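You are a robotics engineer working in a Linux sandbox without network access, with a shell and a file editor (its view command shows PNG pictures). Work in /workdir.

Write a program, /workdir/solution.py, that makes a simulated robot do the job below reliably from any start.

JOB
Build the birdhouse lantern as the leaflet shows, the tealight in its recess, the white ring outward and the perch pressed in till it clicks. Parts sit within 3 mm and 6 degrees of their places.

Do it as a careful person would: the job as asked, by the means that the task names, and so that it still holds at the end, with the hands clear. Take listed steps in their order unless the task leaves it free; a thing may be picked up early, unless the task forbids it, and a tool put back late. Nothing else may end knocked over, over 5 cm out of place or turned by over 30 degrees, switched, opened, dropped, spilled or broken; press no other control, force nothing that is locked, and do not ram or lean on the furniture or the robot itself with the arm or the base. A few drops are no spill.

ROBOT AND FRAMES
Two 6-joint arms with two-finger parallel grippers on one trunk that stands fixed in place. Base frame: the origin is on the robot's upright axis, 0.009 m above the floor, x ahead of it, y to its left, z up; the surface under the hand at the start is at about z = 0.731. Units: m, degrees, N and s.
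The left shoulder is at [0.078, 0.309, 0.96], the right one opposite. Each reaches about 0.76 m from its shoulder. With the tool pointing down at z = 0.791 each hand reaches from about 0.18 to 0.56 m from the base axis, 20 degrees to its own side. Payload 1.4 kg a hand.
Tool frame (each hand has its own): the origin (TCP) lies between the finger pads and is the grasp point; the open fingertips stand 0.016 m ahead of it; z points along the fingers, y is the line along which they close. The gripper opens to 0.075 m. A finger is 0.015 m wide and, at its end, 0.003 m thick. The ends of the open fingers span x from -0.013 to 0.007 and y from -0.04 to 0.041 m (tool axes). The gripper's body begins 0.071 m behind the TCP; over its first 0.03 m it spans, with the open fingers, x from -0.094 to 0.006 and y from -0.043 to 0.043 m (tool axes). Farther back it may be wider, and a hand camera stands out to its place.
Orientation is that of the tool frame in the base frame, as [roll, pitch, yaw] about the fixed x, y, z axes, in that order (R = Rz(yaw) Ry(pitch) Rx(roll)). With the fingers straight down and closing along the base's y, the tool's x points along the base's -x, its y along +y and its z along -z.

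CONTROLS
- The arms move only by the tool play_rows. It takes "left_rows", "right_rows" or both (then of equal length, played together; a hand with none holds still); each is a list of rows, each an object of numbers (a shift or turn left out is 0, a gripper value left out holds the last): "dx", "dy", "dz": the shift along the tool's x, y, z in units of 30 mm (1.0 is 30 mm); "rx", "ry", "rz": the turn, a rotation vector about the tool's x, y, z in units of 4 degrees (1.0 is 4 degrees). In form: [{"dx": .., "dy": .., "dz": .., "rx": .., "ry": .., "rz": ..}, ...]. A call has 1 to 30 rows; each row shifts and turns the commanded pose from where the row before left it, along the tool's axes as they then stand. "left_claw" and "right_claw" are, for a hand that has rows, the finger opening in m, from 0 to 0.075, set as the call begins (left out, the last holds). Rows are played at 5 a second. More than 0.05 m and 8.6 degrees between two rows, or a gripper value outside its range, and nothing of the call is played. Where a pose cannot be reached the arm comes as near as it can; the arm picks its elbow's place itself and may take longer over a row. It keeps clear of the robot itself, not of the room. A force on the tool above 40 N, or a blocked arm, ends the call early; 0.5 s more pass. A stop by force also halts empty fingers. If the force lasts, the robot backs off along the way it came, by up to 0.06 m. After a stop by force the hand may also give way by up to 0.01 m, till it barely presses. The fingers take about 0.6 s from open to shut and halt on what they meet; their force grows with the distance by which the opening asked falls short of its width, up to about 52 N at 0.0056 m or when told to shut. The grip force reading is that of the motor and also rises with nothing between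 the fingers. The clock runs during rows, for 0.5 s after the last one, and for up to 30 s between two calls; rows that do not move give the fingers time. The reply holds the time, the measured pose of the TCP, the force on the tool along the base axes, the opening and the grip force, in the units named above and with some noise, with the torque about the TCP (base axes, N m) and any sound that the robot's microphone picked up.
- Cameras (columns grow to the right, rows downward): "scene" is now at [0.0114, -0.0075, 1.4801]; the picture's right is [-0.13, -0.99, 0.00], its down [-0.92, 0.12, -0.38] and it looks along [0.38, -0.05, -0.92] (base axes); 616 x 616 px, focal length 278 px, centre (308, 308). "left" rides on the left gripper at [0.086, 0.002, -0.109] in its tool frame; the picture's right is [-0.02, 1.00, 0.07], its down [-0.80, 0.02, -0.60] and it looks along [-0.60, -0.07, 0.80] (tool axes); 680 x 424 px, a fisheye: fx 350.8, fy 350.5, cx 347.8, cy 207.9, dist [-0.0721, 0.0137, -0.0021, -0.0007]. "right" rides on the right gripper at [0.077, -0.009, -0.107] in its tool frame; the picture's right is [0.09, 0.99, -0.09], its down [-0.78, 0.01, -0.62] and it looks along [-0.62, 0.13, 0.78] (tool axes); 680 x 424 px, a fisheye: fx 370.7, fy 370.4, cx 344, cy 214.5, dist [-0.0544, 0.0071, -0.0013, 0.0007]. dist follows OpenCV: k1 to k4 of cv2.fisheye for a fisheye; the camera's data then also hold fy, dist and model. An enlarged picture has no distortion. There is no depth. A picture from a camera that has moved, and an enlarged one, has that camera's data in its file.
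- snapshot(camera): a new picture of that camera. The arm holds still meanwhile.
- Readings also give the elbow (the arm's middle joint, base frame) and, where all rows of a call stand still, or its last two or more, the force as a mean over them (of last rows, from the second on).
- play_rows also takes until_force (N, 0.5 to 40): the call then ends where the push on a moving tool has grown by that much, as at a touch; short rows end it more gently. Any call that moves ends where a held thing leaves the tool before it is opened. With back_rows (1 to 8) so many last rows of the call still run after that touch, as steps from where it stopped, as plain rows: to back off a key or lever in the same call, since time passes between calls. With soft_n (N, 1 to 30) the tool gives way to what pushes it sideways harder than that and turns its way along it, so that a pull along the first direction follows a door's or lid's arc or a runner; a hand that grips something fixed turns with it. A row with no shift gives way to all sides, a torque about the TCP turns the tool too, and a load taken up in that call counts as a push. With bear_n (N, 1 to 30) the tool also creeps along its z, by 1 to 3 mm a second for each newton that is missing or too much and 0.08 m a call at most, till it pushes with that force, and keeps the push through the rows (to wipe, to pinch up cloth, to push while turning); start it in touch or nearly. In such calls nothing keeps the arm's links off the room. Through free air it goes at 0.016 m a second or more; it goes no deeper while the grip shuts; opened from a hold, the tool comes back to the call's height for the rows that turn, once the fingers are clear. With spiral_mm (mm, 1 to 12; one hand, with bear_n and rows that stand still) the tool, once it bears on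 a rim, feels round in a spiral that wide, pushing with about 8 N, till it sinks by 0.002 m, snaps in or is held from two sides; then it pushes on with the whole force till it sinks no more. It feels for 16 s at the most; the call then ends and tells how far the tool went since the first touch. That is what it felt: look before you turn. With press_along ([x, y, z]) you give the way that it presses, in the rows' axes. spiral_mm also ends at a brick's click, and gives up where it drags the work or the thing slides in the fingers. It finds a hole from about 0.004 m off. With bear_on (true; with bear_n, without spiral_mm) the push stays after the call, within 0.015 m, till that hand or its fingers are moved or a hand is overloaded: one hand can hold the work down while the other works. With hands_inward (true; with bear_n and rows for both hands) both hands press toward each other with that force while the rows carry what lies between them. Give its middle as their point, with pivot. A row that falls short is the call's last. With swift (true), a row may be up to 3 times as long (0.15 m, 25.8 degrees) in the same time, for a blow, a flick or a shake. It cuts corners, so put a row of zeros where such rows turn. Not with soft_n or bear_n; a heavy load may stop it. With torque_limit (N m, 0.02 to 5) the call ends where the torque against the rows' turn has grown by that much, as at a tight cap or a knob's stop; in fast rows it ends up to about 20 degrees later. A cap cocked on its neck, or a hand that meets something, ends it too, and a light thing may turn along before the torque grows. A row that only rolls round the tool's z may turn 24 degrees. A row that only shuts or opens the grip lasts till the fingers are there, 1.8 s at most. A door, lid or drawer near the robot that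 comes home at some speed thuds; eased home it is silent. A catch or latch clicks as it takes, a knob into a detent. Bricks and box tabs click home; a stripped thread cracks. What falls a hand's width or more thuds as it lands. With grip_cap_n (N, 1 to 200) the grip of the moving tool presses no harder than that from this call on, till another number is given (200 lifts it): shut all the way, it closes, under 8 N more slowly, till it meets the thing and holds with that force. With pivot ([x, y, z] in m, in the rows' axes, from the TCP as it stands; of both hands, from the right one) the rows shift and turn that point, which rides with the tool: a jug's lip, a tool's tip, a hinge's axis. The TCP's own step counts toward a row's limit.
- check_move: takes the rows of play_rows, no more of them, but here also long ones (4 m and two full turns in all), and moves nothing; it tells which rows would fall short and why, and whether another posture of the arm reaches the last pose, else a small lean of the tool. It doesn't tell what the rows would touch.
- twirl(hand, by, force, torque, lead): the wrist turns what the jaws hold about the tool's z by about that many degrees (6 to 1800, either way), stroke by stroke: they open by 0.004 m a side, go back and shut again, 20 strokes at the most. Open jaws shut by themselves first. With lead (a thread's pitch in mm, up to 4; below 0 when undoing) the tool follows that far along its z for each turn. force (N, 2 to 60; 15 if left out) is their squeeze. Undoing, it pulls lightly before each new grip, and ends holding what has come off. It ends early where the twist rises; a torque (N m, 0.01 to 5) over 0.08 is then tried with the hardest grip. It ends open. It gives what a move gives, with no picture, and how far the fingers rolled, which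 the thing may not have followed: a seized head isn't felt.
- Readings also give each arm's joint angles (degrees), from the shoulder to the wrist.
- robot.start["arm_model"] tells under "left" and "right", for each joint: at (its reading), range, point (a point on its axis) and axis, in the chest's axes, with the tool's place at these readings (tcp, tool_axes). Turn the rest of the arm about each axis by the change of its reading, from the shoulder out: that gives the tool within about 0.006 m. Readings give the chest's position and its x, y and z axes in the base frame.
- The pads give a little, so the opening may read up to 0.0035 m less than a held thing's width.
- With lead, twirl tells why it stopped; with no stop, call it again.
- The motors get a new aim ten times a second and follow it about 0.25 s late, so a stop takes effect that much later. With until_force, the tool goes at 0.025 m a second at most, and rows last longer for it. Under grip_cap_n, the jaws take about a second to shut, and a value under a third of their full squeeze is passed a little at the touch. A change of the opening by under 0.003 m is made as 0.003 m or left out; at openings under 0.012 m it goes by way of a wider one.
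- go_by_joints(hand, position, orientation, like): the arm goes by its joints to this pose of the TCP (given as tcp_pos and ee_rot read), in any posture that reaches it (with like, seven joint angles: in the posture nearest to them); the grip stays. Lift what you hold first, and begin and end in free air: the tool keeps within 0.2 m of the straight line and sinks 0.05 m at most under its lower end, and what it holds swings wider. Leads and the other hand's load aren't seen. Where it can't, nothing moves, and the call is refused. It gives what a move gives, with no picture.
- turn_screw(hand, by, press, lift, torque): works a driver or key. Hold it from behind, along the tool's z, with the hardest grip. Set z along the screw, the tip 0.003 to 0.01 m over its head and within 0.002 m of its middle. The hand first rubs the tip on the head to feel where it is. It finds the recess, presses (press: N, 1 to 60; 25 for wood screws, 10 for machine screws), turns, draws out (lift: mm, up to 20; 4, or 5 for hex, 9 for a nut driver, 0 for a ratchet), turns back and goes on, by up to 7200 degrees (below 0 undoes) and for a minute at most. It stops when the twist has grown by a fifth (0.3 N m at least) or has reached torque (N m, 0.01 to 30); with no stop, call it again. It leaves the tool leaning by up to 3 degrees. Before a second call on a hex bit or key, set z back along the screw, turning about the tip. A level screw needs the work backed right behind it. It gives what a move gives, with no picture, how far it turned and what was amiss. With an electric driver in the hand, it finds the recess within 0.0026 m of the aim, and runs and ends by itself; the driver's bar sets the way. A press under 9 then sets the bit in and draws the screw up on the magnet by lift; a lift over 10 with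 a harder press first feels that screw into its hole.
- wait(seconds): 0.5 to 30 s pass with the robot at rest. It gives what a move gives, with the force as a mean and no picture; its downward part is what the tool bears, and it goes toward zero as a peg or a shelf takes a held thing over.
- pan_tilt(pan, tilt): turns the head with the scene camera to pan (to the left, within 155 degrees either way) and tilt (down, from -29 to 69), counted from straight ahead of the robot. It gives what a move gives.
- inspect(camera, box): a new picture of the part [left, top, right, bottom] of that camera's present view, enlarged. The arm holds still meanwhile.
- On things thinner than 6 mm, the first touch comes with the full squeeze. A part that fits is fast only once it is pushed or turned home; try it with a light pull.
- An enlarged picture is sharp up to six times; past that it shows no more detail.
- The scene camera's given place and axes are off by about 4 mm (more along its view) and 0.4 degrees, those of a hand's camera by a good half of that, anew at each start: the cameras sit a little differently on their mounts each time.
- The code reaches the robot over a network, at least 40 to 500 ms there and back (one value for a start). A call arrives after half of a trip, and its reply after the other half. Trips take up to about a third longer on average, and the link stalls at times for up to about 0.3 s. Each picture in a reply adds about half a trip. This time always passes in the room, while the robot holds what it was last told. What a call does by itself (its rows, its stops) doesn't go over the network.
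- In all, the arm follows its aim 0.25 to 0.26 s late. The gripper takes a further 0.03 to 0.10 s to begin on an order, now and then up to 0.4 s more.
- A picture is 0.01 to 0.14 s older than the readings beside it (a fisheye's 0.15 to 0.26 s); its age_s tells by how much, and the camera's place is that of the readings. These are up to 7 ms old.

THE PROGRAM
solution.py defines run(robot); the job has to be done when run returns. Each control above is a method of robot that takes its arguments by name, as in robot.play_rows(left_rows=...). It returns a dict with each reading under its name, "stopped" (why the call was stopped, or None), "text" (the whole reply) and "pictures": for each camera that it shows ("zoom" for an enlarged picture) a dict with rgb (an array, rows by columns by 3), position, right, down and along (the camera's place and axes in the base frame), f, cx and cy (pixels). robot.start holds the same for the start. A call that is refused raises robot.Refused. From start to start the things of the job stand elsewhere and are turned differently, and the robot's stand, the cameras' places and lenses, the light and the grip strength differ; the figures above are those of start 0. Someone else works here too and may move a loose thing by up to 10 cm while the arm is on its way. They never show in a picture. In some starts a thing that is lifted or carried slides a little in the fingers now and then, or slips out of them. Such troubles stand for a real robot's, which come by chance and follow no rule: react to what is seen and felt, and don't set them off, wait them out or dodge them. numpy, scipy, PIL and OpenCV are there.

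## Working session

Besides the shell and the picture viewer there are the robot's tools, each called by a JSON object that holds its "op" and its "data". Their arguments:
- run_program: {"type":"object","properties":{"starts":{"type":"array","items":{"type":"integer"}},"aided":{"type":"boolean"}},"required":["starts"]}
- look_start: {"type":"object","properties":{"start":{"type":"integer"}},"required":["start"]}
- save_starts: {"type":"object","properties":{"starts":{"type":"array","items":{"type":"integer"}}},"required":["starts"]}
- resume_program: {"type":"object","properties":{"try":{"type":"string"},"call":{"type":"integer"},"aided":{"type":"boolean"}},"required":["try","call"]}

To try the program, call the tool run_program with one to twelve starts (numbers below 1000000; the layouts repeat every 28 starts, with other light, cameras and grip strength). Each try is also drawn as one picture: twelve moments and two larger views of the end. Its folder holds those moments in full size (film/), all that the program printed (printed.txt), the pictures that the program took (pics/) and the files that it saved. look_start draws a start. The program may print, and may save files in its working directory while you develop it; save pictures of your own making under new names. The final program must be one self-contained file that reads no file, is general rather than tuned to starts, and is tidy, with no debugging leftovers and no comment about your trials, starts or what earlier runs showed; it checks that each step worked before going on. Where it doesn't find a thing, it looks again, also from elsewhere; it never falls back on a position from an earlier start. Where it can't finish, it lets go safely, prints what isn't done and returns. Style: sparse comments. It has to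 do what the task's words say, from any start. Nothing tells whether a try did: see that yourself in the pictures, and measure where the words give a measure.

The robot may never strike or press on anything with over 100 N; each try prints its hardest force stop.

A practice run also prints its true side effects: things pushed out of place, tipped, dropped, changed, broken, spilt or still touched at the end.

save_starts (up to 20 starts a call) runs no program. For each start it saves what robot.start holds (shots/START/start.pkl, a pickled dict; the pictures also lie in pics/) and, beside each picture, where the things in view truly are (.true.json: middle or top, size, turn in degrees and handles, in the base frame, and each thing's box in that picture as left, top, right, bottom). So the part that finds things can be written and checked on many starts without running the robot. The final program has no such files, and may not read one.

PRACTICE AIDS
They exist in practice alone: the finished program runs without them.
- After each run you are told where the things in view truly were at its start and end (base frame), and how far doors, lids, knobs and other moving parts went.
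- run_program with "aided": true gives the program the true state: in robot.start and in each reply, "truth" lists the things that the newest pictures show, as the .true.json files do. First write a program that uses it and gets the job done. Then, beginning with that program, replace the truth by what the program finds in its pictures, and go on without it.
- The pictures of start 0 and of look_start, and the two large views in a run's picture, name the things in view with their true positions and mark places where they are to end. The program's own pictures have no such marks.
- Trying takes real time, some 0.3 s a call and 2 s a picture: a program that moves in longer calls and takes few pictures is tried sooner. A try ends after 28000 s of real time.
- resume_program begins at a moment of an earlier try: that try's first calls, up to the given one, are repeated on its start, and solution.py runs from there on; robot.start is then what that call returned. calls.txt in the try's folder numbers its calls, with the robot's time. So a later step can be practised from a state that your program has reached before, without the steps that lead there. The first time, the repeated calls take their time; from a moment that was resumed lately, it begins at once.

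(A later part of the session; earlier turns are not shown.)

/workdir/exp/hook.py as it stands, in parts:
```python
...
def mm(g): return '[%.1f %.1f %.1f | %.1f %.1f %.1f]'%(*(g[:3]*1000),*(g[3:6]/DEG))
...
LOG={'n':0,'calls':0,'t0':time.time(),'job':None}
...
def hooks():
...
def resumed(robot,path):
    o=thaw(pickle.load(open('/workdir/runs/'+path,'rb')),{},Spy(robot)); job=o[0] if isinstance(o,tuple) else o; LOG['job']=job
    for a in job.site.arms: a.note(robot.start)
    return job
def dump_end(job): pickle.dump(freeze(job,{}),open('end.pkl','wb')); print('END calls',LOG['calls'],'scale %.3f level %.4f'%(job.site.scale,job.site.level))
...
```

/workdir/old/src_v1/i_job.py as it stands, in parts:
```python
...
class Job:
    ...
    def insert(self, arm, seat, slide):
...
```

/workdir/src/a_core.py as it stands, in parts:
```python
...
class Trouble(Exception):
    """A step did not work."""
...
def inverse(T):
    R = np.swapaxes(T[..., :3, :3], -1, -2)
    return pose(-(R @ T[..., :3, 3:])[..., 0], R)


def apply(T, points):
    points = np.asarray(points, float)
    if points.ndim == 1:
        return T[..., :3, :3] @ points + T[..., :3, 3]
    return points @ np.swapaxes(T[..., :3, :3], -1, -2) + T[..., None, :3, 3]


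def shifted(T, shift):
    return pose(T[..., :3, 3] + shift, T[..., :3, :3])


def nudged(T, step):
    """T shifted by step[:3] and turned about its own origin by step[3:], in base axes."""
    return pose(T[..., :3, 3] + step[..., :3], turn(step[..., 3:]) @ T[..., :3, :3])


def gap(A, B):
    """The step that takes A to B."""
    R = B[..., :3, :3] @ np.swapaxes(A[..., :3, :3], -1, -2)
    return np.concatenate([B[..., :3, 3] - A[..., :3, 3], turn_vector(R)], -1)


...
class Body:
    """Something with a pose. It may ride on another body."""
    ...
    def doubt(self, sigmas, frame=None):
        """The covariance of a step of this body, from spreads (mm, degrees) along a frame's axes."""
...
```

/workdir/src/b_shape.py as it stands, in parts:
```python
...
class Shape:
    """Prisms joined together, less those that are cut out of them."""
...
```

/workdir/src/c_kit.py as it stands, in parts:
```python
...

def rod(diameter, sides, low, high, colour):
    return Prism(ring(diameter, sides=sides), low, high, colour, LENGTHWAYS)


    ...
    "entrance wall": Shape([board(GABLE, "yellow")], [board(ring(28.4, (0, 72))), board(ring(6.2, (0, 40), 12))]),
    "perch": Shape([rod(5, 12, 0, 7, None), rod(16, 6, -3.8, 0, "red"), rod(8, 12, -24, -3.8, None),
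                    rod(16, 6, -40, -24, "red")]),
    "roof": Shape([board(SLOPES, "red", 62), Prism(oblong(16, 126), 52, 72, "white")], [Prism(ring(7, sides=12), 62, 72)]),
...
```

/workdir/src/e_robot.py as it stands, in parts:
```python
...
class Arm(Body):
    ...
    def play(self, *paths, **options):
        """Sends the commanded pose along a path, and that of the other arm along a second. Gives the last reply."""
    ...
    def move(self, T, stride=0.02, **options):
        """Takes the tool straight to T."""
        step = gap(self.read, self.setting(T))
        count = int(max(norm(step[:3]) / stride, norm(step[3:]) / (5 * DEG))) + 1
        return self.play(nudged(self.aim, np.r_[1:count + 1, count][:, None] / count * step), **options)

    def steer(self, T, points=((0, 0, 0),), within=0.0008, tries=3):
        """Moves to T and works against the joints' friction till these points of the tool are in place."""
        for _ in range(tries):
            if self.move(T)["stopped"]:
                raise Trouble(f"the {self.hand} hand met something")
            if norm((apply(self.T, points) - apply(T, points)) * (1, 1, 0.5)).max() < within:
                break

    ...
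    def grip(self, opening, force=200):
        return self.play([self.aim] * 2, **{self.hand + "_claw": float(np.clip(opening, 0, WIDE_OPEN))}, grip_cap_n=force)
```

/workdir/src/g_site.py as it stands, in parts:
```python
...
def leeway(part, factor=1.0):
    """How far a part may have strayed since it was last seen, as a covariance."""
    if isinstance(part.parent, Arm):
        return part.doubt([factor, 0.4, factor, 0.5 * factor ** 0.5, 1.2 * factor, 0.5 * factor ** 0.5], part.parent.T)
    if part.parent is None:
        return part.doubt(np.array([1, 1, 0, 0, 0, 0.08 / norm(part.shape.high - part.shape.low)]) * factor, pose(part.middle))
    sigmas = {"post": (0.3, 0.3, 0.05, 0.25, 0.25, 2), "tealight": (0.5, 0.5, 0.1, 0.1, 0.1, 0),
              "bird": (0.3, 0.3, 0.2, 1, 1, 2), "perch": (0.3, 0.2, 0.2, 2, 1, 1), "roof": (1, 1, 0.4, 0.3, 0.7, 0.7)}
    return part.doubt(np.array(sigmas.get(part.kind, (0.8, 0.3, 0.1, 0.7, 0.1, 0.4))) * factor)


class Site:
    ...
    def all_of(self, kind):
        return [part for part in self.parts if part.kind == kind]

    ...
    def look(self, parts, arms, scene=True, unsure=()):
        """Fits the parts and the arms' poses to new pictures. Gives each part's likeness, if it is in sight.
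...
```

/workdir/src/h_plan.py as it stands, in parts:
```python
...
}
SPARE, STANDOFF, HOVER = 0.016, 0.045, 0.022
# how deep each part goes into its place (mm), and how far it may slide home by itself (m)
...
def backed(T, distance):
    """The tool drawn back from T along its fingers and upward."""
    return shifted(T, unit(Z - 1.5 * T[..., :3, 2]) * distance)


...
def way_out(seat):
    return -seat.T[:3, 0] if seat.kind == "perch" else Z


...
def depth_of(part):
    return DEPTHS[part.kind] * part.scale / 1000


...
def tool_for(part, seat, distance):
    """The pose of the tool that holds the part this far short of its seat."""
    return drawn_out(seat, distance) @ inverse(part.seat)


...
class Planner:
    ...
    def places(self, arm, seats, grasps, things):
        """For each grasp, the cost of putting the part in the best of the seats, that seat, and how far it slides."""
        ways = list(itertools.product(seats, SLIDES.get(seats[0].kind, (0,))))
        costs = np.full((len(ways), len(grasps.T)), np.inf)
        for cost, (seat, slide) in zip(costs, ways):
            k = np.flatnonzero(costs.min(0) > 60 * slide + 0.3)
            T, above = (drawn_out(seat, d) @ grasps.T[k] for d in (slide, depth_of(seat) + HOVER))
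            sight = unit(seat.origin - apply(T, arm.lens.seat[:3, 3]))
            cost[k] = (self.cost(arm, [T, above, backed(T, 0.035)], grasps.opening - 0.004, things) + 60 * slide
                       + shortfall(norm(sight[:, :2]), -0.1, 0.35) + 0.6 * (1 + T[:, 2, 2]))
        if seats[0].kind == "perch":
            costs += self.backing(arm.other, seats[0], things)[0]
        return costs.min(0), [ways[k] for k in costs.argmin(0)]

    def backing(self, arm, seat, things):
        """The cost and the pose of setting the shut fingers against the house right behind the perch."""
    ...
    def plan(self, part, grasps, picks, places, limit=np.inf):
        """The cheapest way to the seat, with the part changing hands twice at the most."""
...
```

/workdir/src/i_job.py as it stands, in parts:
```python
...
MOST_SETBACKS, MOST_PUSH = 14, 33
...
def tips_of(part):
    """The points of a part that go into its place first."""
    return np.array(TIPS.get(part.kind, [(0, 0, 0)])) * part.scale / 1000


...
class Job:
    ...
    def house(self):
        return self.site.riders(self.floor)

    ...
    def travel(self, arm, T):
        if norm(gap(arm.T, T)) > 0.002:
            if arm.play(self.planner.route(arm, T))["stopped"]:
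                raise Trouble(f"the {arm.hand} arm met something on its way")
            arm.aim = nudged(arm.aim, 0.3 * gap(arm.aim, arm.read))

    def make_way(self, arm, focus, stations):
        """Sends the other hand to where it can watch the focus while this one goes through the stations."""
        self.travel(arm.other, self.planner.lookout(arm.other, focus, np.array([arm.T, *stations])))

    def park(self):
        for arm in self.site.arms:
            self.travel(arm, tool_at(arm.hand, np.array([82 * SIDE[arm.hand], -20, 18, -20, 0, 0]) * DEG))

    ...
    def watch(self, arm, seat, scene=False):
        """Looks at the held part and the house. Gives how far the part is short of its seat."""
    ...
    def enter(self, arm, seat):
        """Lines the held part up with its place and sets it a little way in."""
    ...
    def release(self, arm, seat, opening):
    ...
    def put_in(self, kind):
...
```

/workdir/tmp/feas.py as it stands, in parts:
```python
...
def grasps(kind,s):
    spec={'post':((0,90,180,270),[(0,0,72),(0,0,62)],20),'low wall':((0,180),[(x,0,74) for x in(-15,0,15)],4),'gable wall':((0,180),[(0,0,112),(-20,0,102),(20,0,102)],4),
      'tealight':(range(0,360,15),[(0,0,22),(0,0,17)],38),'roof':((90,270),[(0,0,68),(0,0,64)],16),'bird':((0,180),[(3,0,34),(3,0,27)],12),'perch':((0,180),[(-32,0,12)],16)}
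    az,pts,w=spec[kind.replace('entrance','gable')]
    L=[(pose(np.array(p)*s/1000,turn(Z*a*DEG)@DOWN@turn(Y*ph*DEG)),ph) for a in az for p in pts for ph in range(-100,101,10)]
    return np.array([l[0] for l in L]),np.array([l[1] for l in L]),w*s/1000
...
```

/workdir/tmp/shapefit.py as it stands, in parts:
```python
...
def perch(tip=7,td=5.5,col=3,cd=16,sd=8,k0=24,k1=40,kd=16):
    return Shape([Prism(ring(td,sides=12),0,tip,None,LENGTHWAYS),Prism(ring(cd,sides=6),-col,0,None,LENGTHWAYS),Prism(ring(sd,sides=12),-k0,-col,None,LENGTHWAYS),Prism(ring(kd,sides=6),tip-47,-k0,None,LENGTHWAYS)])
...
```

```bash
cd /workdir && cat src/i_job.py; cat exp/hook.py exp/t2.py
```

```text
# ---------------------------------------------------------------- the job

ORDER = ("tealight", "post", "low wall", "entrance wall", "gable wall", "perch", "roof", "bird")
TIPS = {"post": [(0, 0, -11)], "low wall": [(-34, 0, 0), (34, 0, 0)], "gable wall": [(-42, 0, 0), (42, 0, 0)],
        "entrance wall": [(-42, 0, 0), (42, 0, 0)], "roof": [(0, -42, 51), (0, 42, 51)], "perch": [(7, 0, 0)]}
PECKS = np.array([(0, 0, 0)] * 3 + [(0, 1, 0), (0, -1, 0), (1, 0, 0), (-1, 0, 0), (0, 2, 0), (0, -2, 0)]) * 0.0006
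MOST_SETBACKS, MOST_PUSH = 14, 33


def squeeze_for(part):
    return 6 if part.kind == "tealight" else 200


def tips_of(part):
    """The points of a part that go into its place first."""
    return np.array(TIPS.get(part.kind, [(0, 0, 0)])) * part.scale / 1000


def sits_in(part, seat, within=0.0025):
    miss = gap(seat.T, part.T)
    twist = {"tealight": Z, "perch": way_out(seat)}.get(part.kind, 0 * Z)
    return norm(miss[:3]) < within and norm(miss[3:] - twist * (miss[3:] @ twist)) < within * 2000 * DEG


class Job:
    def __init__(self, robot):
        self.site = Site(robot)
        self.planner = Planner(self.site)
        self.floor, self.front = None, 0

    # ---- where things belong

    def seats(self, kind):
        """The places for parts of that kind, each as the group of its equally good seats."""
        front, (wall,), (roof,) = self.front, self.site.all_of("entrance wall"), self.site.all_of("roof")
        parent = {"perch": wall, "bird": roof}.get(kind, self.floor)
        spots = {
            "tealight": [[(0, 0, 10.5, yaw) for yaw in range(0, 360, 45)]],
            "post": [[(x, y, 16, 180 + 90 * k)] for k, (x, y) in enumerate(SOCKETS)],
            "low wall": [[(x, 0, 16, yaw) for yaw in (90, -90)] for x in (50, -50)],
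            "entrance wall": [[(0, 42 * front, 16, 90 + 90 * front)]],
            "gable wall": [[(0, -42 * front, 16, yaw) for yaw in (0, 180)]],
            "perch": [[(0, -2, 40, 90)]],
            "roof": [[(0, 0, 88.8, yaw) for yaw in (0, 180)]],
            "bird": [[(0, 0, 62, 0 if wall.T[:3, 0] @ roof.T[:3, 0] > 0 else 180)]],
        }[kind]
        rolls = pose(R=turn(np.arange(0, 360, 60 if kind == "perch" else 360)[:, None] * DEG * X))
        return [[Part(kind, spot(*place, parent.scale) @ roll, parent.scale, parent) for place in group for roll in rolls]
                for group in spots]

    def house(self):
        return self.site.riders(self.floor)

    def loose(self, kind):
        return [part for part in self.site.all_of(kind) if self.floor not in part.chain]

    def free_seats(self, kind):
        return [group for group in self.seats(kind)
                if all(norm(part.origin - group[0].origin) > 0.01 for part in self.house() if part.kind == kind)]

    def next_plan(self, kind):
        loose, free = self.loose(kind), self.free_seats(kind)
        table = self.planner.plans([p for p in loose if isinstance(p.parent, Arm)] or loose, free)
        matchings = [[row[k] for row, k in zip(table, order)] for order in itertools.permutations(range(len(free)), len(table))]
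        return min(min(matchings, key=lambda plans: sum(min(p.cost, 15) for p in plans)), key=lambda p: p.cost)

    def rehearse(self, front):
        """The cost of the last steps with the entrance on that side of the floor."""
        self.front, total = front, 0
        before = [(part, part.parent, part.seat) for part in self.site.parts]
        for kind in ORDER[3:]:
            total += min(self.next_plan(kind).cost, 30)
            (part,), seat = self.site.all_of(kind), self.seats(kind)[0][0]
            part.parent, part.seat = seat.parent, seat.seat
        for part, part.parent, part.seat in before:
            pass
        return total

    # ---- moving and taking

    def travel(self, arm, T):
        if norm(gap(arm.T, T)) > 0.002:
            if arm.play(self.planner.route(arm, T))["stopped"]:
                raise Trouble(f"the {arm.hand} arm met something on its way")
            arm.aim = nudged(arm.aim, 0.3 * gap(arm.aim, arm.read))

    def make_way(self, arm, focus, stations):
        """Sends the other hand to where it can watch the focus while this one goes through the stations."""
        self.travel(arm.other, self.planner.lookout(arm.other, focus, np.array([arm.T, *stations])))

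    def park(self):
        for arm in self.site.arms:
            self.travel(arm, tool_at(arm.hand, np.array([82 * SIDE[arm.hand], -20, 18, -20, 0, 0]) * DEG))

    def take(self, arm, part, grasps, k, skew=0.0):
        """Brings the open fingers round the part and shuts them."""
        def goal():
            return skewed(part.T @ grasps.T[k], apply(part.T, grasps.contacts[k]), skew)

        held = isinstance(part.parent, Arm)
        around_it = [part] if held else self.site.riders(part.chain[-1])
        arm.grip(grasps.opening + abs(skew) * 0.057)
        self.travel(arm, goal() @ pose(-Z * STANDOFF) if held else backed(goal(), STANDOFF))
        if self.site.look(around_it, self.site.arms if held else [arm], not held, [part]).get(part, 0) < SEEN:
            raise Trouble(f"the {part.kind} is not where it was")
        arm.move(goal() @ pose(-Z * 0.025) if held else backed(goal(), 0.025))
        self.site.look(around_it, self.site.arms if held else [arm], False)
        arm.steer(goal())
        arm.grip(0, 4 if abs(skew) > 6 * DEG else squeeze_for(part))
        if not max(grasps.widths[k] - 0.0045, 0.001) < arm.opening < grasps.widths[k] + 0.004 + 0.03 * abs(skew):
            raise Trouble(f"the fingers missed the {part.kind}")
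        if held:
            part.parent.load = None
        else:
            part.source = Part(part.kind, part.seat, part.scale, part.parent)
        arm.load, part.parent, part.seat, part.home = part, arm, inverse(grasps.T[k]), None

    def fetch(self, plan):
        """Picks the part up and passes it on as planned. Gives the arm that then holds it."""
        arm, part, grasps = plan.arm, plan.part, plan.grasps
        if part.parent is not arm:
            places = [part] if plan.meetings else [part, plan.seat]
            self.make_way(arm, entry_of(plan.seat), [place.T @ grasps.T[plan.holds[0]] for place in places])
            self.take(arm, part, grasps, plan.holds[0], plan.skew)
            arm.move(shifted(arm.T, Z * 0.025), 0.007)
            arm.grip(0, squeeze_for(part))
            self.check_hold(arm)
        for k, meeting in zip(plan.holds[1:], plan.meetings):
            self.make_way(arm, meeting[:3, 3], [meeting])
            self.travel(arm, meeting)
            self.take(arm.other, part, grasps, k)
            arm.grip(grasps.opening)
            arm.move(arm.T @ pose(-Z * STANDOFF))
            arm = arm.other
            self.check_hold(arm)
        return arm

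    def check_hold(self, arm):
        part = arm.load
        if self.site.look([part], [arm], False, [part]).get(part, 1) < SEEN:
            raise Trouble(f"the {part.kind} does not sit in the hand as it should")

    # ---- putting in

    def aim_for(self, seat):
        """Sets a wall's seat between the grooves as the posts truly stand."""
        if seat.kind in WALLS:
            posts = [part for part in self.house() if part.kind == "post"]
            grooves = np.concatenate([post.place([(0.008, 0, 0.08), (0, 0.008, 0.08)]) for post in posts])
            a, b = (grooves[norm(grooves - tip).argmin()] for tip in apply(seat.T, tips_of(seat)))
            seat.put(upright((a + b) / 2 - Z * depth_of(seat), np.arctan2(*(b - a)[1::-1])))

    def watch(self, arm, seat, scene=False):
        """Looks at the held part and the house. Gives how far the part is short of its seat."""
        part = arm.load
        seen = self.site.look([*self.house(), part], self.site.arms, scene, [part])
        if seen.pop(part, 0) < SEEN or max(seen.values(), default=0) < SEEN:
            raise Trouble(f"the {part.kind} or its place is not where it should be")
        self.aim_for(seat)
        return ((apply(part.T, tips_of(part)) - apply(seat.T, tips_of(part))) @ way_out(seat)).max()

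    def enter(self, arm, seat):
        """Lines the held part up with its place and sets it a little way in."""
        part, depth, way = arm.load, depth_of(seat), way_out(seat)
        across = np.column_stack([np.cross(Z, way), Z, way]) if part.kind == "perch" else seat.T[:3, :3]
        dip = min(0.007, 0.8 * depth)
        self.make_way(arm, entry_of(seat), [tool_for(part, seat, height) for height in (0, depth + HOVER)])
        self.travel(arm, tool_for(part, seat, depth + HOVER))
        self.watch(arm, seat, True)
        for peck in PECKS @ across.T:
            tips = apply(part.seat, tips_of(part))
            arm.steer(tool_for(part, seat, depth + 0.005), tips)
            self.watch(arm, seat, True)
            arm.steer(shifted(tool_for(part, seat, depth + 0.0015), peck), tips, 0.0003, 6)
            arm.move(shifted(tool_for(part, seat, depth - dip), peck), 0.0012, until_force=7)
            if self.watch(arm, seat) < depth - 0.4 * dip:
                return
        raise Trouble(f"the {part.kind} does not go in")

    def lower(self, arm, seat, slide):
        """Takes the part down in stages, easing it sideways where it binds."""
        part = arm.load
        for height in np.arange(depth_of(seat) - 0.02, slide + 0.008, -0.022):
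            arm.ease(seat.T[:3, 1])
            arm.move(tool_for(part, seat, height), 0.005, until_force=9)
        for _ in range(5):
            arm.move(tool_for(part, seat, slide - 0.0005), 0.003, until_force=9)
            if self.watch(arm, seat) < slide + 0.0025:
                return
            arm.ease(seat.T[:3, 0], seat.T[:3, 1])
        raise Trouble(f"the {part.kind} sticks")

    def press(self, arm, seat):
        """Pushes the perch home while the other hand backs the house."""
        part, other, (wall,) = arm.load, arm.other, self.site.all_of("gable wall")
        cost, T = self.planner.backing(other, seat, [*self.site.things, arm])
        if not np.isfinite(cost):
            raise Trouble("the house can't be held from behind")
        back = Body(inverse(wall.T) @ T, wall)
        other.grip(0)
        self.travel(other, shifted(back.T, -way_out(seat) * HOVER))
        self.watch(arm, seat)
        other.steer(shifted(back.T, -way_out(seat) * 0.002))
        goals, ways = (arm.T, back.T), np.outer((-1, 1), way_out(seat))
        clicked = False
        for _ in range(40):
            errors = np.array([gap(arm.T, goals[0]), gap(other.T, goals[1])])
            errors[:, :3] += ways * (0.002 - (errors[:, :3] * ways).sum() / 2)
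            reply = arm.play(*([nudged(a.aim, 0.7 * e)] for a, e in zip((arm, other), errors)))
            clicked = "click" in reply["text"]
            LOG.setdefault('press',[]).append([(a.hand,a.aim,a.read,reply[a.hand+'_wrist_force'],reply[a.hand+'_wrist_torque']) for a in (arm,other)]); print('   press',mm(errors[0]),mm(errors[1]),(arm.force@ways[1]).round(),(other.force@ways[0]).round())
            if clicked or reply["stopped"] or (arm.force - other.force) @ ways[1] > 2 * MOST_PUSH:
                break
        arm.play(*(nudged(a.aim, np.linspace(0.2, 1, 5)[:, None] * gap(a.aim, a.read)) for a in (arm, other)))
        other.move(shifted(other.T, -ways[1] * HOVER))
        if self.watch(arm, seat) > (0.002 if clicked else 0.0005):
            raise Trouble("the perch did not click")

    def release(self, arm, seat, opening):
        part, arm.load = arm.load, None
        part.parent, part.seat, part.home = seat.parent, seat.seat, seat.seat
        arm.grip(opening)
        arm.move(backed(arm.T, 0.035))
        if self.site.look(self.house(), self.site.arms, False, [part]).get(part, 0) < SEEN or not sits_in(part, seat):
            part.lose()
            raise Trouble(f"the {part.kind} did not stay in its place")

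    def put_in(self, kind):
        if kind == "entrance wall" and not self.front:
            self.front = min((1, -1), key=self.rehearse)
        plan = self.next_plan(kind)
        if not np.isfinite(plan.cost):
            raise Trouble(f"the {kind} is out of reach")
        arm = self.fetch(plan)
        self.enter(arm, plan.seat)
        if kind == "perch":
            self.press(arm, plan.seat)
        else:
            self.lower(arm, plan.seat, plan.slide)
        self.release(arm, plan.seat, plan.grasps.opening - 0.004)

    # ---- the course of the work

    def take_stock(self):
        site = self.site
        self.park()
        survey = site.survey()
        site.leaflets = find_leaflets(survey.wide, site.level)
        survey.blockers += site.leaflets
        site.parts = survey.kit()
        self.floor, site.scale = site.parts[0], site.parts[0].scale
        for arm in site.arms:
            site.calibrate(arm)

    def recover(self):
        """Backs off after a setback and finds out how things stand."""
        for arm in self.site.arms:
            if not arm.load:
                arm.grip(arm.opening + 0.012)
        self.park()
        self.site.refind()

    def undone(self):
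        return [kind for kind in ORDER if self.loose(kind)]

    def build(self):
        self.take_stock()
        for _ in range(MOST_SETBACKS):
            try:
                while self.undone():
                    self.put_in(self.undone()[0])
                break
            except Trouble as trouble:
                print("Setback:", trouble)
            self.recover()
        self.park()

# ================================================================ dev hooks
import pickle, time, traceback, copyreg
np.set_printoptions(precision=4, suppress=True, linewidth=200)
def mm(g): return '[%.1f %.1f %.1f | %.1f %.1f %.1f]'%(*(g[:3]*1000),*(g[3:6]/DEG))
def freeze(o,memo):
    if isinstance(o,(Body,Errors,Site,Job,Planner)):
        if id(o) in memo: return memo[id(o)][0]
        d={'__c':type(o).__name__}; memo[id(o)]=(d,o)
        for k,v in o.__dict__.items():
            if k in('robot','colours','shape'): continue
            d[k]=cv2.imencode('.jpg',v,[1,96,cv2.IMWRITE_JPEG_SAMPLING_FACTOR,cv2.IMWRITE_JPEG_SAMPLING_FACTOR_444] if o.dist is None and o.f[0]>340 else [1,10])[1] if k=='rgb' else freeze(v,memo)
        return d
    if isinstance(o,(list,tuple)): return type(o)(freeze(v,memo) for v in o)
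    return o
def thaw(d,memo,robot=None):
    if isinstance(d,dict) and '__c' in d:
        if id(d) in memo: return memo[id(d)]
        o=memo[id(d)]=object.__new__(globals()[d['__c']])
        for k,v in d.items():
            if k!='__c': setattr(o,k,thaw(v,memo,robot))
        if isinstance(o,View): View.__init__(o,cv2.imdecode(o.rgb,1),o.seat,o.f,o.centre,o.dist,o.parent)
        if isinstance(o,Part): o.__dict__={**Part(o.kind,o.seat).__dict__,**o.__dict__}
        if isinstance(o,(Arm,Site)): o.robot=robot
        return o
    if isinstance(d,(list,tuple)): return type(d)(thaw(v,memo,robot) for v in d)
    return d
LOG={'n':0,'calls':0,'t0':time.time(),'job':None}
def wrap_method(cls,name,before=None,after=None):
    old=getattr(cls,name)
    def new(self,*a,**k):
        c=before(self,*a,**k) if before else None
        r=old(self,*a,**k)
        if after: after(self,r,c,*a,**k)
        return r
    setattr(cls,name,new)
def short(p): return p.kind[:3]+('R' if 'rack' in p.kind else '')+('*' if isinstance(p.parent,Arm) else '')
def hooks():
    import builtins; f=open('log.txt','w'); globals()['print']=lambda *a,**k: builtins.print(*a,**{**k,'file':f,'flush':True})
    def sb(s,*a,**k):
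        LOG['n']+=1; pickle.dump(freeze((LOG['job'],a),{}),open('look%03d.pkl'%LOG['n'],'wb')); return [x.T for x in s.arms],{p:p.seat for p in s.parts}
    def sa(s,r,c,views,parts,unsure):
        print(' L%d c%d'%(LOG['n'],LOG['calls']),''.join(v.chain[-1].hand[0] if v.parent else 's' for v in views),' '.join('%s%.0f'%(short(p),q*100) for p,q in r.items()),
              *[x.hand[0]+mm(gap(T,x.T)) for x,T in zip(s.arms,c[0]) if norm(gap(T,x.T)[:3])>.0015],*[short(p)+mm(gap(c[1][p],p.seat)) for p in parts if p in c[1] and (p in unsure or norm(gap(c[1][p],p.seat)[:3])>.0012)])
    wrap_method(Site,'study',sb,sa)
    wrap_method(Site,'register',None,lambda s,r,c,v,*a:r or print('  view dropped',v.chain[-1].hand if v.parent else 'scene'))
    def pa(s,p,c,*a):
        G=p.grasps.T[p.holds]; pit=lambda T:round(np.degrees(np.arctan2(-T[2,0],-T[2,2])))
        print('PLAN c%d t%.0f cpu%.0f'%(LOG['calls'],time.time()-LOG['t0'],time.process_time()),p.part.kind,'%.1f'%p.cost,p.arm.hand,(p.grasps.contacts[p.holds]*1000).round().tolist(),'pitch',pit(p.part.T@G[0]),pit(p.seat.T@G[-1]),'skew',round(p.skew/DEG),'slide',p.slide,(p.seat.seat[:2,3]*1000).round())
    for name in ('put_in','recover','press'): wrap_method(Job,name,lambda s,*a:pickle.dump(freeze((s,a),{}),open('job%03d.pkl'%LOG['calls'],'wb')))
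    wrap_method(Job,'fetch',lambda s,p:pa(s,p,0))
    wrap_method(Job,'rehearse',None,lambda s,r,c,f:print('front',f,round(r,1)))
    def wa(s,r,c,arm,seat,*a):
        part=arm.load; way=way_out(seat); F=np.column_stack([np.cross(Z, way), Z, way]) if part.kind == "perch" else seat.T[:3, :3]
        miss=apply(part.T, tips_of(part)) - apply(seat.T, tips_of(part))
        print('   miss',*(((miss-way*depth_of(seat))@F)*1000).round(1).tolist(),(gap(seat.T, part.T)[3:]@F/DEG).round(1).tolist(),(arm.force@F).round().astype(int).tolist())
    wrap_method(Job,'watch',None,wa)
    wrap_method(Arm,'grip',None,lambda s,r,c,o,*a:o==0 and print('  grip c%d %.1f mm %.1f N'%(LOG['calls'],s.opening*1000,r[s.hand+'_grasp_force'])))
    wrap_method(Job,'__init__',lambda s,*a:LOG.update(job=s))
class Spy:
    def __init__(self,robot): self.r=robot; self.start=robot.start; self.Refused=robot.Refused
    def __getattr__(self,n):
        def call(**k):
            r=getattr(self.r,n)(**k); LOG['calls']+=1
            odd=[l for l in r['text'].split('\n') if not l.startswith(('time','left_','right_','chest','head','left joints','right joints')) and l.strip()] if n=='play_rows' else []
            if r['stopped'] or odd: print('  !c%d'%LOG['calls'],' '.join(odd).replace('approached as far as the arm can','')[:170])
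            return r
        return call
def resumed(robot,path):
    o=thaw(pickle.load(open('/workdir/runs/'+path,'rb')),{},Spy(robot)); job=o[0] if isinstance(o,tuple) else o; LOG['job']=job
    for a in job.site.arms: a.note(robot.start)
    return job
def dump_end(job): pickle.dump(freeze(job,{}),open('end.pkl','wb')); print('END calls',LOG['calls'],'scale %.3f level %.4f'%(job.site.scale,job.site.level))
def run(robot):
    hooks(); job=Job(Spy(robot)); globals()['MOST_SETBACKS']=5
    try: job.build()
    except Exception: print(traceback.format_exc()[-600:])
    print('UNDONE',job.undone()); dump_end(job); pickle.dump(LOG.get('press'),open('press.pkl','wb'))

def run(robot):
    hooks(); job=resumed(robot,'027_start19/look004.pkl'); LOG['calls']=405; a,b=job.site.arms; p=a.load; s=job.site; T0=a.T
    try:
        s.look([*job.house(),p],s.arms,True,[p])
        for d,yaw in (((0,0,0.10),0),((0.06,0.01,0.07),-20),((0.12,0.01,0.03),-40),((0.14,-0.03,0.01),-60)):
            T=shifted(skewed(T0,T0[:3,3],yaw*DEG),np.array(d)); print(joint_room('left',T))
            if joint_room('left',T)<0.05: continue
            job.make_way(a,(T@p.seat)[:3,3],[T]); job.travel(a,T)
            s.study([s.picture(c,np.concatenate([q.corners for q in ps])) for ps in ([*job.house(),p],[p]) for c in (None,a,b) if c or len(ps)>1],[*job.house(),p],[p])
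            print([(t['name'],t['centre'],t['tilt'],t['yaw']) for t in robot.snapshot(camera='right')['truth'] if t['name'] in('perch','entrance wall')],p.place((-0.0165,0,0)),s.all_of('entrance wall')[0].middle)
    except Exception: print(traceback.format_exc()[-400:])
    dump_end(job)
```

```bash
cd /workdir && python - <<'EOF'
import re
def sub(path, old, new):
    s=open(path).read(); assert s.count(old)==1, (path, old, s.count(old)); open(path,'w').write(s.replace(old,new))
sub('src/c_kit.py','''    "perch": Shape([rod(5, 12, 0, 7, None), rod(16, 6, -3.8, 0, "red"), rod(8, 12, -24, -3.8, None),
                    rod(16, 6, -40, -24, "red")]),''','''    "perch": Shape([rod(5.45, 12, 0, 6.3), rod(3.6, 12, 6.3, 7.3), rod(16.3, 6, -3.5, -0.55, "red"), rod(15.2, 6, -4.1, 0, "red"),
                    rod(8.2, 12, -24, -4.1), rod(16.15, 6, -39.6, -24.6, "red"), rod(14.9, 6, -40.2, -24, "red")]),''')
sub('src/c_kit.py','def rod(diameter, sides, low, high, colour):','def rod(diameter, sides, low, high, colour=None):')
EOF
cat > tools/ed.py <<'EOF'
def sub(path, old, new):
    path='/workdir/'+path if not path.startswith('/') else path
    s=open(path).read(); assert s.count(old)==1, (path, old[:80], s.count(old)); open(path,'w').write(s.replace(old,new))
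EOF
cat tools/dev.py; cat tools/log.sh tools/build.sh; ls runs | tail -8; cat runs/029_start19/log.txt | cut -c1-260
```

```text
import os
os.environ['OPENBLAS_NUM_THREADS']='1'
import sys,glob,pickle,json,os,time
sys.path.insert(0,'/workdir/tools')
from mont import mont
for _f in sorted(glob.glob('/workdir/src/*.py')): exec(compile(open(_f).read(),_f,'exec'))
np.set_printoptions(precision=4,suppress=True,linewidth=200)
def tool_of(r,h):
    return pose(r[h+'_tcp_pos'],Rotation.from_euler('xyz',r[h+'_ee_rot'],degrees=True).as_matrix())
def loadpic(path):
    d=json.load(open(path.replace('.png','.json'))); d['rgb']=cv2.imread(path)[:,:,::-1].copy(); return d
def rectify(view,T,xr,yr,ppm=5,scale=1.0,grid=10):
    "plane z=0 of T; ranges in nominal mm"
    xs=np.arange(xr[0],xr[1],1/ppm); ys=np.arange(yr[1],yr[0],-1/ppm)
    A,B=np.meshgrid(xs,ys); P=np.stack([A,B,0*A],-1)*scale/1000
    uv=view.project(P@T[:3,:3].T+T[:3,3]).astype('f4')
    im=cv2.remap(view.rgb[:,:,::-1].copy(),uv,None,cv2.INTER_CUBIC); ov=im.copy()
    if grid:
        for x in range(int(np.ceil(xr[0]/grid))*grid,int(xr[1]),grid):
            u=int((x-xr[0])*ppm); cv2.line(ov,(u,0),(u,9999),(255,0,0),1); cv2.putText(ov,str(x),(u+1,12),0,0.4,(255,0,0),1); cv2.putText(im,str(x),(u+1,12),0,0.4,(255,0,0),1)
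        for y in range(int(np.ceil(yr[0]/grid))*grid,int(yr[1]),grid):
            v=int((yr[1]-y)*ppm); cv2.line(ov,(0,v),(9999,v),(255,0,0),1); cv2.putText(ov,str(y),(1,v-2),0,0.4,(255,0,0),1); cv2.putText(im,str(y),(1,v-2),0,0.4,(255,0,0),1)
    return cv2.addWeighted(im,0.7,ov,0.3,0)
def overlay(view,parts,blockers=(),zoom=2,crop=False,pad=20,size=None,col=(255,0,255)):
    im=view.rgb[:,:,::-1]; lo=np.zeros(2,int)
    if crop:
        uv=view.project(np.concatenate([p.corners for p in (parts if crop is True else crop)]))
        lo=np.clip(uv.min(0)-pad,0,view.size-8).astype(int); hi=np.maximum(np.clip(uv.max(0)+pad,0,view.size).astype(int),lo+8); im=im[lo[1]:hi[1],lo[0]:hi[0]]
    if size: zoom=size/max(im.shape[:2])
    im=cv2.resize(np.ascontiguousarray(im),None,fx=zoom,fy=zoom,interpolation=cv2.INTER_CUBIC)
    for p in parts:
        t=Track(view,p,list(parts)+list(blockers))
        if not len(t.edges): continue
        uv,half,n=t.image_edges()
        for a,h in zip(uv,half):
            q=[tuple(int(v) for v in np.round(((a+sg*0.5*h-lo+0.5)*zoom-0.5)*16)) for sg in (1,-1)]
            cv2.line(im,q[0],q[1],col,1,cv2.LINE_AA,4)
    return im
def mm(g): return '[%5.1f %5.1f %5.1f mm %5.2f %5.2f %5.2f d]'%(*(g[:3]*1000),*(g[3:6]/DEG))

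def truth_parts(s):
    T=json.load(open(f'/workdir/shots/{s%28}/pics/000_scene.true.json'))['things']
    g=lambda n:[t for t in T if t['name']==n]
    f=g('birdhouse floor')[0]; sc=(f['size'][0]/0.150+f['size'][1]/0.134)/2; z0=f['foot_top_z'][0]
    P={}
    def add(key,shape,c,z,yaw,off=(0,0,0)): P[key]=Part(shape,upright([c[0],c[1],z0+z*sc],yaw*DEG)@pose(np.array(off)*sc),sc)
    add('floor','floor',f['centre'],0,f['yaw'])
    ps=g('corner post'); c=np.array([p['centre'] for p in ps]); d=(c[2]+c[3]-c[0]-c[1])
    add('post rack','post rack',c.mean(0),0,np.arctan2(d[1],d[0])/DEG,(0.05,0,0))
    for i,p in enumerate(ps): add(f'post {i}','post',p['centre'],0.016,p['yaw']+180)
    ws=g('low wall')+g('gable wall')+g('entrance wall')
    add('wall rack','wall rack',np.mean([w['centre'] for w in ws],0),0,ws[-1]['yaw'],(0,0.0015,0))
    for k,w in zip(('low wall 0','low wall 1','gable wall','entrance wall'),ws): add(k,w['name'],w['centre'],0.005,w['yaw'],(0,0.003*(w['tilt']>92),0))
    t=g('roof')[0]; add('roof','roof',t['centre'],0,t['yaw'])
    t=g('wooden bird')[0]; add('bird','bird',t['centre'],0,t['yaw'],(0.002,0,0))
    t=g('battery tealight')[0]; add('tealight','tealight',t['centre'],0,0)
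    t=g('perch')[0]; add('perch','perch',t['centre'],0.007,t['yaw']+90,(0.0165,0,0))
    return P,sc,z0

def shapefit(make,free,items,iters=(2,1.5,1,.7,.5,.3,.3),minsup=0.4,par=None):
    "make(**par)->{kind:Shape}; items: (list of (view,part,blockers), doubts)"
    import inspect
    par={**{k:float(p.default) for k,p in inspect.signature(make).parameters.items()},**(par or {})}; free=free.split() if free else list(par); n=len(free); p0=dict(par)
    homes=[{b:b.seat for b in D} for _,D in items]
    for sp in iters:
        base=make(**par); dE={k:[] for k in base}
        for k in free:
            for eps in (0.01,-0.01,0.002):
                alt=make(**{**par,k:par[k]+eps})
                if all(alt[j].edges.shape==base[j].edges.shape and abs(alt[j].edges[:,0]-base[j].edges[:,0]).max()<3e-4 for j in base): break
            else: print('bad',k); alt=base
            for j in base: dE[j].append((alt[j].edges[:,0]-base[j].edges[:,0])/eps)
        key={j:{e.tobytes():i for i,e in enumerate(base[j].edges)} for j in base}
        H=np.eye(n)/2.**2; g=H@np.array([p0[k]-par[k] for k in free]); sups=[]
        for (L,D),hm in zip(items,homes):
            for v,p,b in L: p.shape=base.get(p.kind,p.shape)
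            ts=[t for v,p,b in L if len((t:=Track(v,p,[p,*b])).edges)]
            if not ts: sups.append(0); continue
            fit(ts,D,(sp,),hm); sups.append(np.mean([t.support for t in ts]))
            if sups[-1]<minsup: continue
            J=[];A=[]
            for t in ts:
                J.append(np.hstack([t.rates(b) for b in D])); a=np.zeros((len(t.edges),n))
                if t.part.kind in base:
                    idx=[key[t.part.kind][e.tobytes()] for e in t.edges]; f=lambda P:(t.view.project(t.part.place(P))*t.normal).sum(1)
                    for k in range(n): a[:,k]=(f(t.edges[:,0]+dE[t.part.kind][k][idx]*0.01)-f(t.edges[:,0]))/0.01
                A.append(a)
            J=np.vstack(J);A=np.vstack(A); miss,w=np.hstack([t.misses() for t in ts])
            Hb=np.linalg.inv(block_diag(*D.values()))+J.T@(J*w[:,None]); C=A.T@(J*w[:,None])
            H+=A.T@(A*w[:,None])-C@np.linalg.solve(Hb,C.T); g+=A.T@(w*miss)
        x=np.linalg.solve(H,g)
        for k,name in enumerate(free): par[name]+=np.clip(x[k],-2,2)
    sd=np.sqrt(np.diag(np.linalg.inv(H)))
    print(' '.join('%s=%.2f(%.2f)'%(k,par[k],sd[i]) for i,k in enumerate(free)),np.round(sups,2))
    return par,sups
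exec(open('/workdir/exp/hook.py').read())
def rundir(r): return sorted(glob.glob('/workdir/runs/'+(r if 'start' in r else '*_start'+r)))[-1]
def load_look(r,n): return thaw(pickle.load(open(rundir(r)+'/look%03d.pkl'%int(n),'rb')),{})
def load_survey(f,level=None):
    f=rundir(f.replace('runs/','')); s=int(f.split('start')[1]); P,sc,z0=truth_parts(s)
    if os.path.exists(f+'/data.pkl'):
        d=pickle.load(open(f+'/data.pkl','rb')); ps=[d['scene']]+d['tiles']
    else: ps=[loadpic(p) for p in sorted(glob.glob(f+'/pics/*.png'))[3:10]]
    w,*tiles=[View.of(p) for p in ps]; L=find_leaflets(w,level or z0)
    return Survey(w,tiles,level or z0,[Part('plate',np.eye(4))]+L),L,P,sc,s
def look_items(run,ns,kinds,joint=False,least=0.15):
    "items for shapefit from saved looks"
    items=[]
    for n in ns:
        job,(views,parts,unsure)=load_look(run,n); s=job.site; s.study(views,parts,unsure); B=[*s.things,*s.arms]
        if joint:
            for v in views: v.ride(None)
            items.append(([(v,p,B) for v in views for p in parts],{**{v:v.doubt([3,3,3,1,1,1]) for v in views},**{p:leeway(p) for p in parts}})); continue
        for v in views:
            for t in s.tracks(v,[p for p in parts if p.kind in kinds]):
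                if t.extent>least:
                    w=View(v.rgb,v.T,v.f,v.centre,v.dist); items.append(([(w,t.part,B)],{w:w.doubt([3,3,3,.4,.4,.4],t.part.T)}))
    return items
#!/bin/bash
# log.sh <start|folder> : condensed log
d=$(ls -d /workdir/runs/*_start$1 /workdir/runs/$1 2>/dev/null | tail -1); sed 's/ pos[89][0-9]//g; s/ low[6-9][0-9]//g; s/ flo[89][0-9]//; s/ tea[4-9][0-9]//; s/-0\.0\b/0/g; s/\b0\.0\b/0/g; s/, / /g' $d/log.txt | cut -c1-${W:-170}
#!/bin/bash
# usage: build.sh files...  -> solution.py
cd /workdir; cat "$@" > solution.py; python3 -m py_compile solution.py && wc -l solution.py
022_start19
023_start19
024_start19
025_start19
026_start19
027_start19
028_start19
029_start19
 L1 c408 slr flo95 gab91 ent96 low90 low95 pos96 pos94 pos94 pos96 tea66 per*78 l[4.0 -1.3 -0.2 | -0.1 -0.9 -0.2] r[-0.2 -0.2 2.3 | 0.5 -0.2 -0.4] per*[-0.5 -0.1 0.0 | 0.3 -0.3 -0.3]
0.7270443639115536
 L2 c415 slrlr flo96 gab89 ent98 low90 low95 pos96 pos93 pos95 pos95 tea83 per*95 r[-1.1 0.8 1.1 | 0.4 0.3 -0.2] per*[1.9 0.6 -2.5 | 0.3 0.5 -0.2]
[('entrance wall', [0.271, 0.074, 0.811], 90, -177.0), ('perch', [0.269, 0.122, 0.891], 89, -177.0)] [0.2693 0.1267 0.8918] [0.2713 0.0785 0.8108]
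0.6424448509710452
 L3 c421 slrlr flo97 gab89 ent96 low81 low92 pos96 pos97 pos95 pos96 tea67 per*87 per*[0.3 -0.4 0.2 | 0.6 0.6 0.0]
[('entrance wall', [0.271, 0.074, 0.811], 90, -177.0), ('perch', [0.322, 0.133, 0.861], 89, 164.0)] [0.3228 0.1382 0.8614] [0.2716 0.0785 0.8109]
0.19924972937689578
 L4 c427 slrlr flo97 gab92 ent97 low81 low92 pos96 pos96 pos93 pos97 tea66 per*93 per*[-0.5 0.2 0.5 | -0.0 0.8 0.2]
[('entrance wall', [0.271, 0.074, 0.811], 90, -177.0), ('perch', [0.372, 0.134, 0.822], 89, 143.0)] [0.373  0.1392 0.8224] [0.2718 0.0785 0.8108]
-0.07972282426222543
END calls 427 scale 0.984 level 0.7339
```

```bash
cd /workdir && python - <<'EOF'
import sys; sys.path.insert(0,'tools')
from ed import sub
sub('src/g_site.py','''        return part.doubt([factor, 0.4, factor, 0.5 * factor ** 0.5, 1.2 * factor, 0.5 * factor ** 0.5], part.parent.T)''',
'''        return part.doubt([3, 0.4, 3, 0.9, 3.6, 0.9] if factor > 1 else [0.05] * 6, part.parent.T)''')
sub('src/i_job.py','''    def watch(self, arm, seat, scene=False):
        """Looks at the held part and the house. Gives how far the part is short of its seat."""
        part = arm.load
        seen = self.site.look([*self.house(), part], self.site.arms, scene, [part])
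''','''    def watch(self, arm, seat, scene=False, firm=False):
        """Looks at the house and the held part, which may count as firm in the hand. Gives how far it has to go."""
        part = arm.load
        seen = self.site.look([*self.house(), part], self.site.arms, scene, [] if firm else [part])
''')
s=open('src/i_job.py').read()
a=s.index('    def press(self, arm, seat):'); b=s.index('    def release(')
s=s[:a]+'''    def back_up(self, arm, seat):
        """Sets the arm's shut fingers against the gable wall, right behind the perch."""
        (wall,), way = self.site.all_of("gable wall"), way_out(seat)
        cost, T = self.planner.backing(arm, seat, [*self.site.things, arm.other])
        if not np.isfinite(cost):
            raise Trouble("the house can't be held from behind")
        back = Body(inverse(wall.T) @ T, wall)
        arm.grip(0)
        self.travel(arm, shifted(back.T, -way * HOVER))
        self.watch(arm.other, seat, True, True)
        arm.steer(shifted(back.T, -way * 0.0015))

    def squeeze(self, arm, seat, goal, push):
        """Moves both hands toward each other till they push that hard. Tells whether the perch clicked."""
        arms, goals, ways = (arm, arm.other), (goal, arm.other.T), np.outer((-1, 1), way_out(seat))
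        for _ in range(50):
            errors = np.array([gap(a.T, T) for a, T in zip(arms, goals)])
            errors[:, :3] += ways * (0.002 - (errors[:, :3] * ways).sum() / 2)
            reply = arm.play(*([nudged(a.aim, 0.7 * e)] for a, e in zip(arms, errors)))
            LOG.setdefault('press',[]).append([(a.hand,a.aim,a.read,reply[a.hand+'_wrist_force'],reply[a.hand+'_wrist_torque']) for a in arms]); print('   press',*(mm(gap(T,a.T)) for a,T in zip(arms,goals)),(arm.force@ways[1]).round(),(arm.other.force@ways[0]).round())
            if "click" in reply["text"] or reply["stopped"] or (arm.force - arm.other.force) @ ways[1] > 2 * push:
                break
        return "click" in reply["text"]

    def press(self, arm, seat):
        """Pushes the perch home while the other hand backs the house."""
        part, depth, way = arm.load, depth_of(seat), way_out(seat)
        shown = shifted(tool_for(part, seat, depth + HOVER), Z * SHOWN)
        self.make_way(arm, (shown @ part.seat)[:3, 3], [shown])
        self.travel(arm, shown)
        self.watch(arm, seat, True)
        self.travel(arm, tool_for(part, seat, depth + HOVER))
        self.back_up(arm.other, seat)
        tips = apply(part.seat, tips_of(part))
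        arm.steer(tool_for(part, seat, depth + 0.005), tips)
        self.watch(arm, seat, firm=True)
        arm.steer(tool_for(part, seat, depth + 0.0015), tips, 0.0003, 6)
        self.watch(arm, seat, firm=True)
        arm.move(tool_for(part, seat, 0.3 * depth), 0.0012, until_force=7)
        self.watch(arm, seat, firm=True)
        clicked = self.squeeze(arm, seat, arm.T, 8)
        self.watch(arm, seat, firm=True)
        clicked = clicked or self.squeeze(arm, seat, arm.T, MOST_PUSH)
        arm.play(*(nudged(a.aim, np.linspace(0.2, 1, 5)[:, None] * gap(a.aim, a.read)) for a in (arm, arm.other)))
        arm.other.move(shifted(arm.other.T, -way * HOVER))
        if self.watch(arm, seat) > (0.002 if clicked else 0.0005):
            raise Trouble("the perch did not click")

'''+s[b:]
open('src/i_job.py','w').write(s)
sub('src/i_job.py','''        self.enter(arm, plan.seat)
        if kind == "perch":
            self.press(arm, plan.seat)
        else:
''','''        if kind == "perch":
            self.press(arm, plan.seat)
        else:
            self.enter(arm, plan.seat)
''')
sub('src/i_job.py','MOST_SETBACKS, MOST_PUSH = 14, 33','MOST_SETBACKS, MOST_PUSH = 14, 31')
sub('src/h_plan.py','SPARE, STANDOFF, HOVER = 0.016, 0.045, 0.022','SPARE, STANDOFF, HOVER, SHOWN = 0.016, 0.045, 0.022, 0.1')
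sub('src/h_plan.py','''            cost[k] = (self.cost(arm, [T, above, backed(T, 0.035)], grasps.opening - 0.004, things) + 60 * slide''',
'''            stations = [T, above, backed(T, 0.035)] + [shifted(above, Z * SHOWN)] * (seat.kind == "perch")
            cost[k] = (self.cost(arm, stations, grasps.opening - 0.004, things) + 60 * slide''')
EOF
cat > exp/t2.py <<'EOF'

def run(robot):
    hooks(); job=resumed(robot,'023_start19/look069.pkl'); LOG['calls']=388
    try:
        for kind in ('perch','roof','bird'): job.put_in(kind)
        job.park()
    except Exception: print(traceback.format_exc()[-500:])
    dump_end(job)
EOF
git log --oneline 2>/dev/null | head -3; grep -n "look069\|resumed" -r runs/027_start19/*.py 2>/dev/null | head; ls runs/027_start19 | head -30; tools/build.sh src/*.py exp/hook.py exp/t2.py
```

```text
1901:def resumed(robot,path):
1913:    hooks(); job=resumed(robot,'023_start19/look069.pkl'); LOG['calls']=388
calls.txt
end.pkl
film
film.png
job388.pkl
job416.pkl
log.txt
look001.pkl
look002.pkl
look003.pkl
look004.pkl
look005.pkl
look006.pkl
look007.pkl
look008.pkl
pics
press.pkl
printed.txt
solution.py
1941 solution.py
```

{"op": "resume_program", "data": {"try": "023_start19", "call": 388}}

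```text
start 19: the program ran to its end; ended at 642 s after 30 calls; force stops 0; side effects: bh perch is still touched; picture: runs/030_start19/film.png
truly, at the start (base frame, m): birdhouse floor middle [0.273, 0.034, 0.742], turned -177.0 degrees; corner post middle [0.419, 0.256, 0.783], turned -89.0 degrees; corner post middle [0.483, 0.248, 0.783], turned -1.0 degrees; corner post middle [0.411, 0.197, 0.783], turned 178.0 degrees; corner post middle [0.476, 0.189, 0.783], turned 173.0 degrees; entrance wall middle [0.556, -0.139, 0.8], turned -103.0 degrees; low wall middle [0.494, -0.125, 0.778], turned 77.0 degrees; low wall middle [0.47, -0.233, 0.778], turned 77.0 degrees; gable wall middle [0.531, -0.247, 0.8], turned -103.0 degrees; roof middle [0.262, 0.232, 0.771], turned 88.0 degrees; wooden bird middle [0.4, -0.235, 0.758], turned 10.0 degrees; battery tealight middle [0.447, -0.017, 0.752], turned 122.0 degrees; perch middle [0.386, -0.095, 0.741], turned -98.0 degrees; napkin holder middle [0.366, -0.484, 0.748], turned -85.0 degrees; post rack middle [0.441, 0.174, 0.742], turned -97.0 degrees; warp roller middle [0.296, 0.398, 0.749], turned -17.0 degrees
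truly, at the end (base frame, m): birdhouse floor middle [0.273, 0.033, 0.742], turned -177.0 degrees; corner post middle [0.226, -0.011, 0.783], turned -177.0 degrees; corner post middle [0.32, 0.077, 0.783], turned 3.0 degrees; corner post middle [0.221, 0.072, 0.783], turned 93.0 degrees; corner post middle [0.325, -0.005, 0.783], turned -87.0 degrees; entrance wall middle [0.271, 0.074, 0.811], turned -177.0 degrees; low wall middle [0.322, 0.036, 0.789], turned 93.0 degrees; low wall middle [0.224, 0.03, 0.789], turned 94.0 degrees; gable wall middle [0.276, -0.009, 0.811], turned -177.0 degrees; roof middle [0.262, 0.232, 0.771], turned 88.0 degrees; wooden bird middle [0.4, -0.235, 0.758], turned 10.0 degrees; battery tealight middle [0.273, 0.034, 0.763], turned -52.0 degrees; post rack middle [0.441, 0.174, 0.742], turned -97.0 degrees; warp roller middle [0.296, 0.398, 0.749], turned -17.0 degrees; wall rack middle [0.514, -0.186, 0.743], turned -103.0 degrees; spring comb middle [0.441, 0.387, 0.75], turned 30.0 degrees
```

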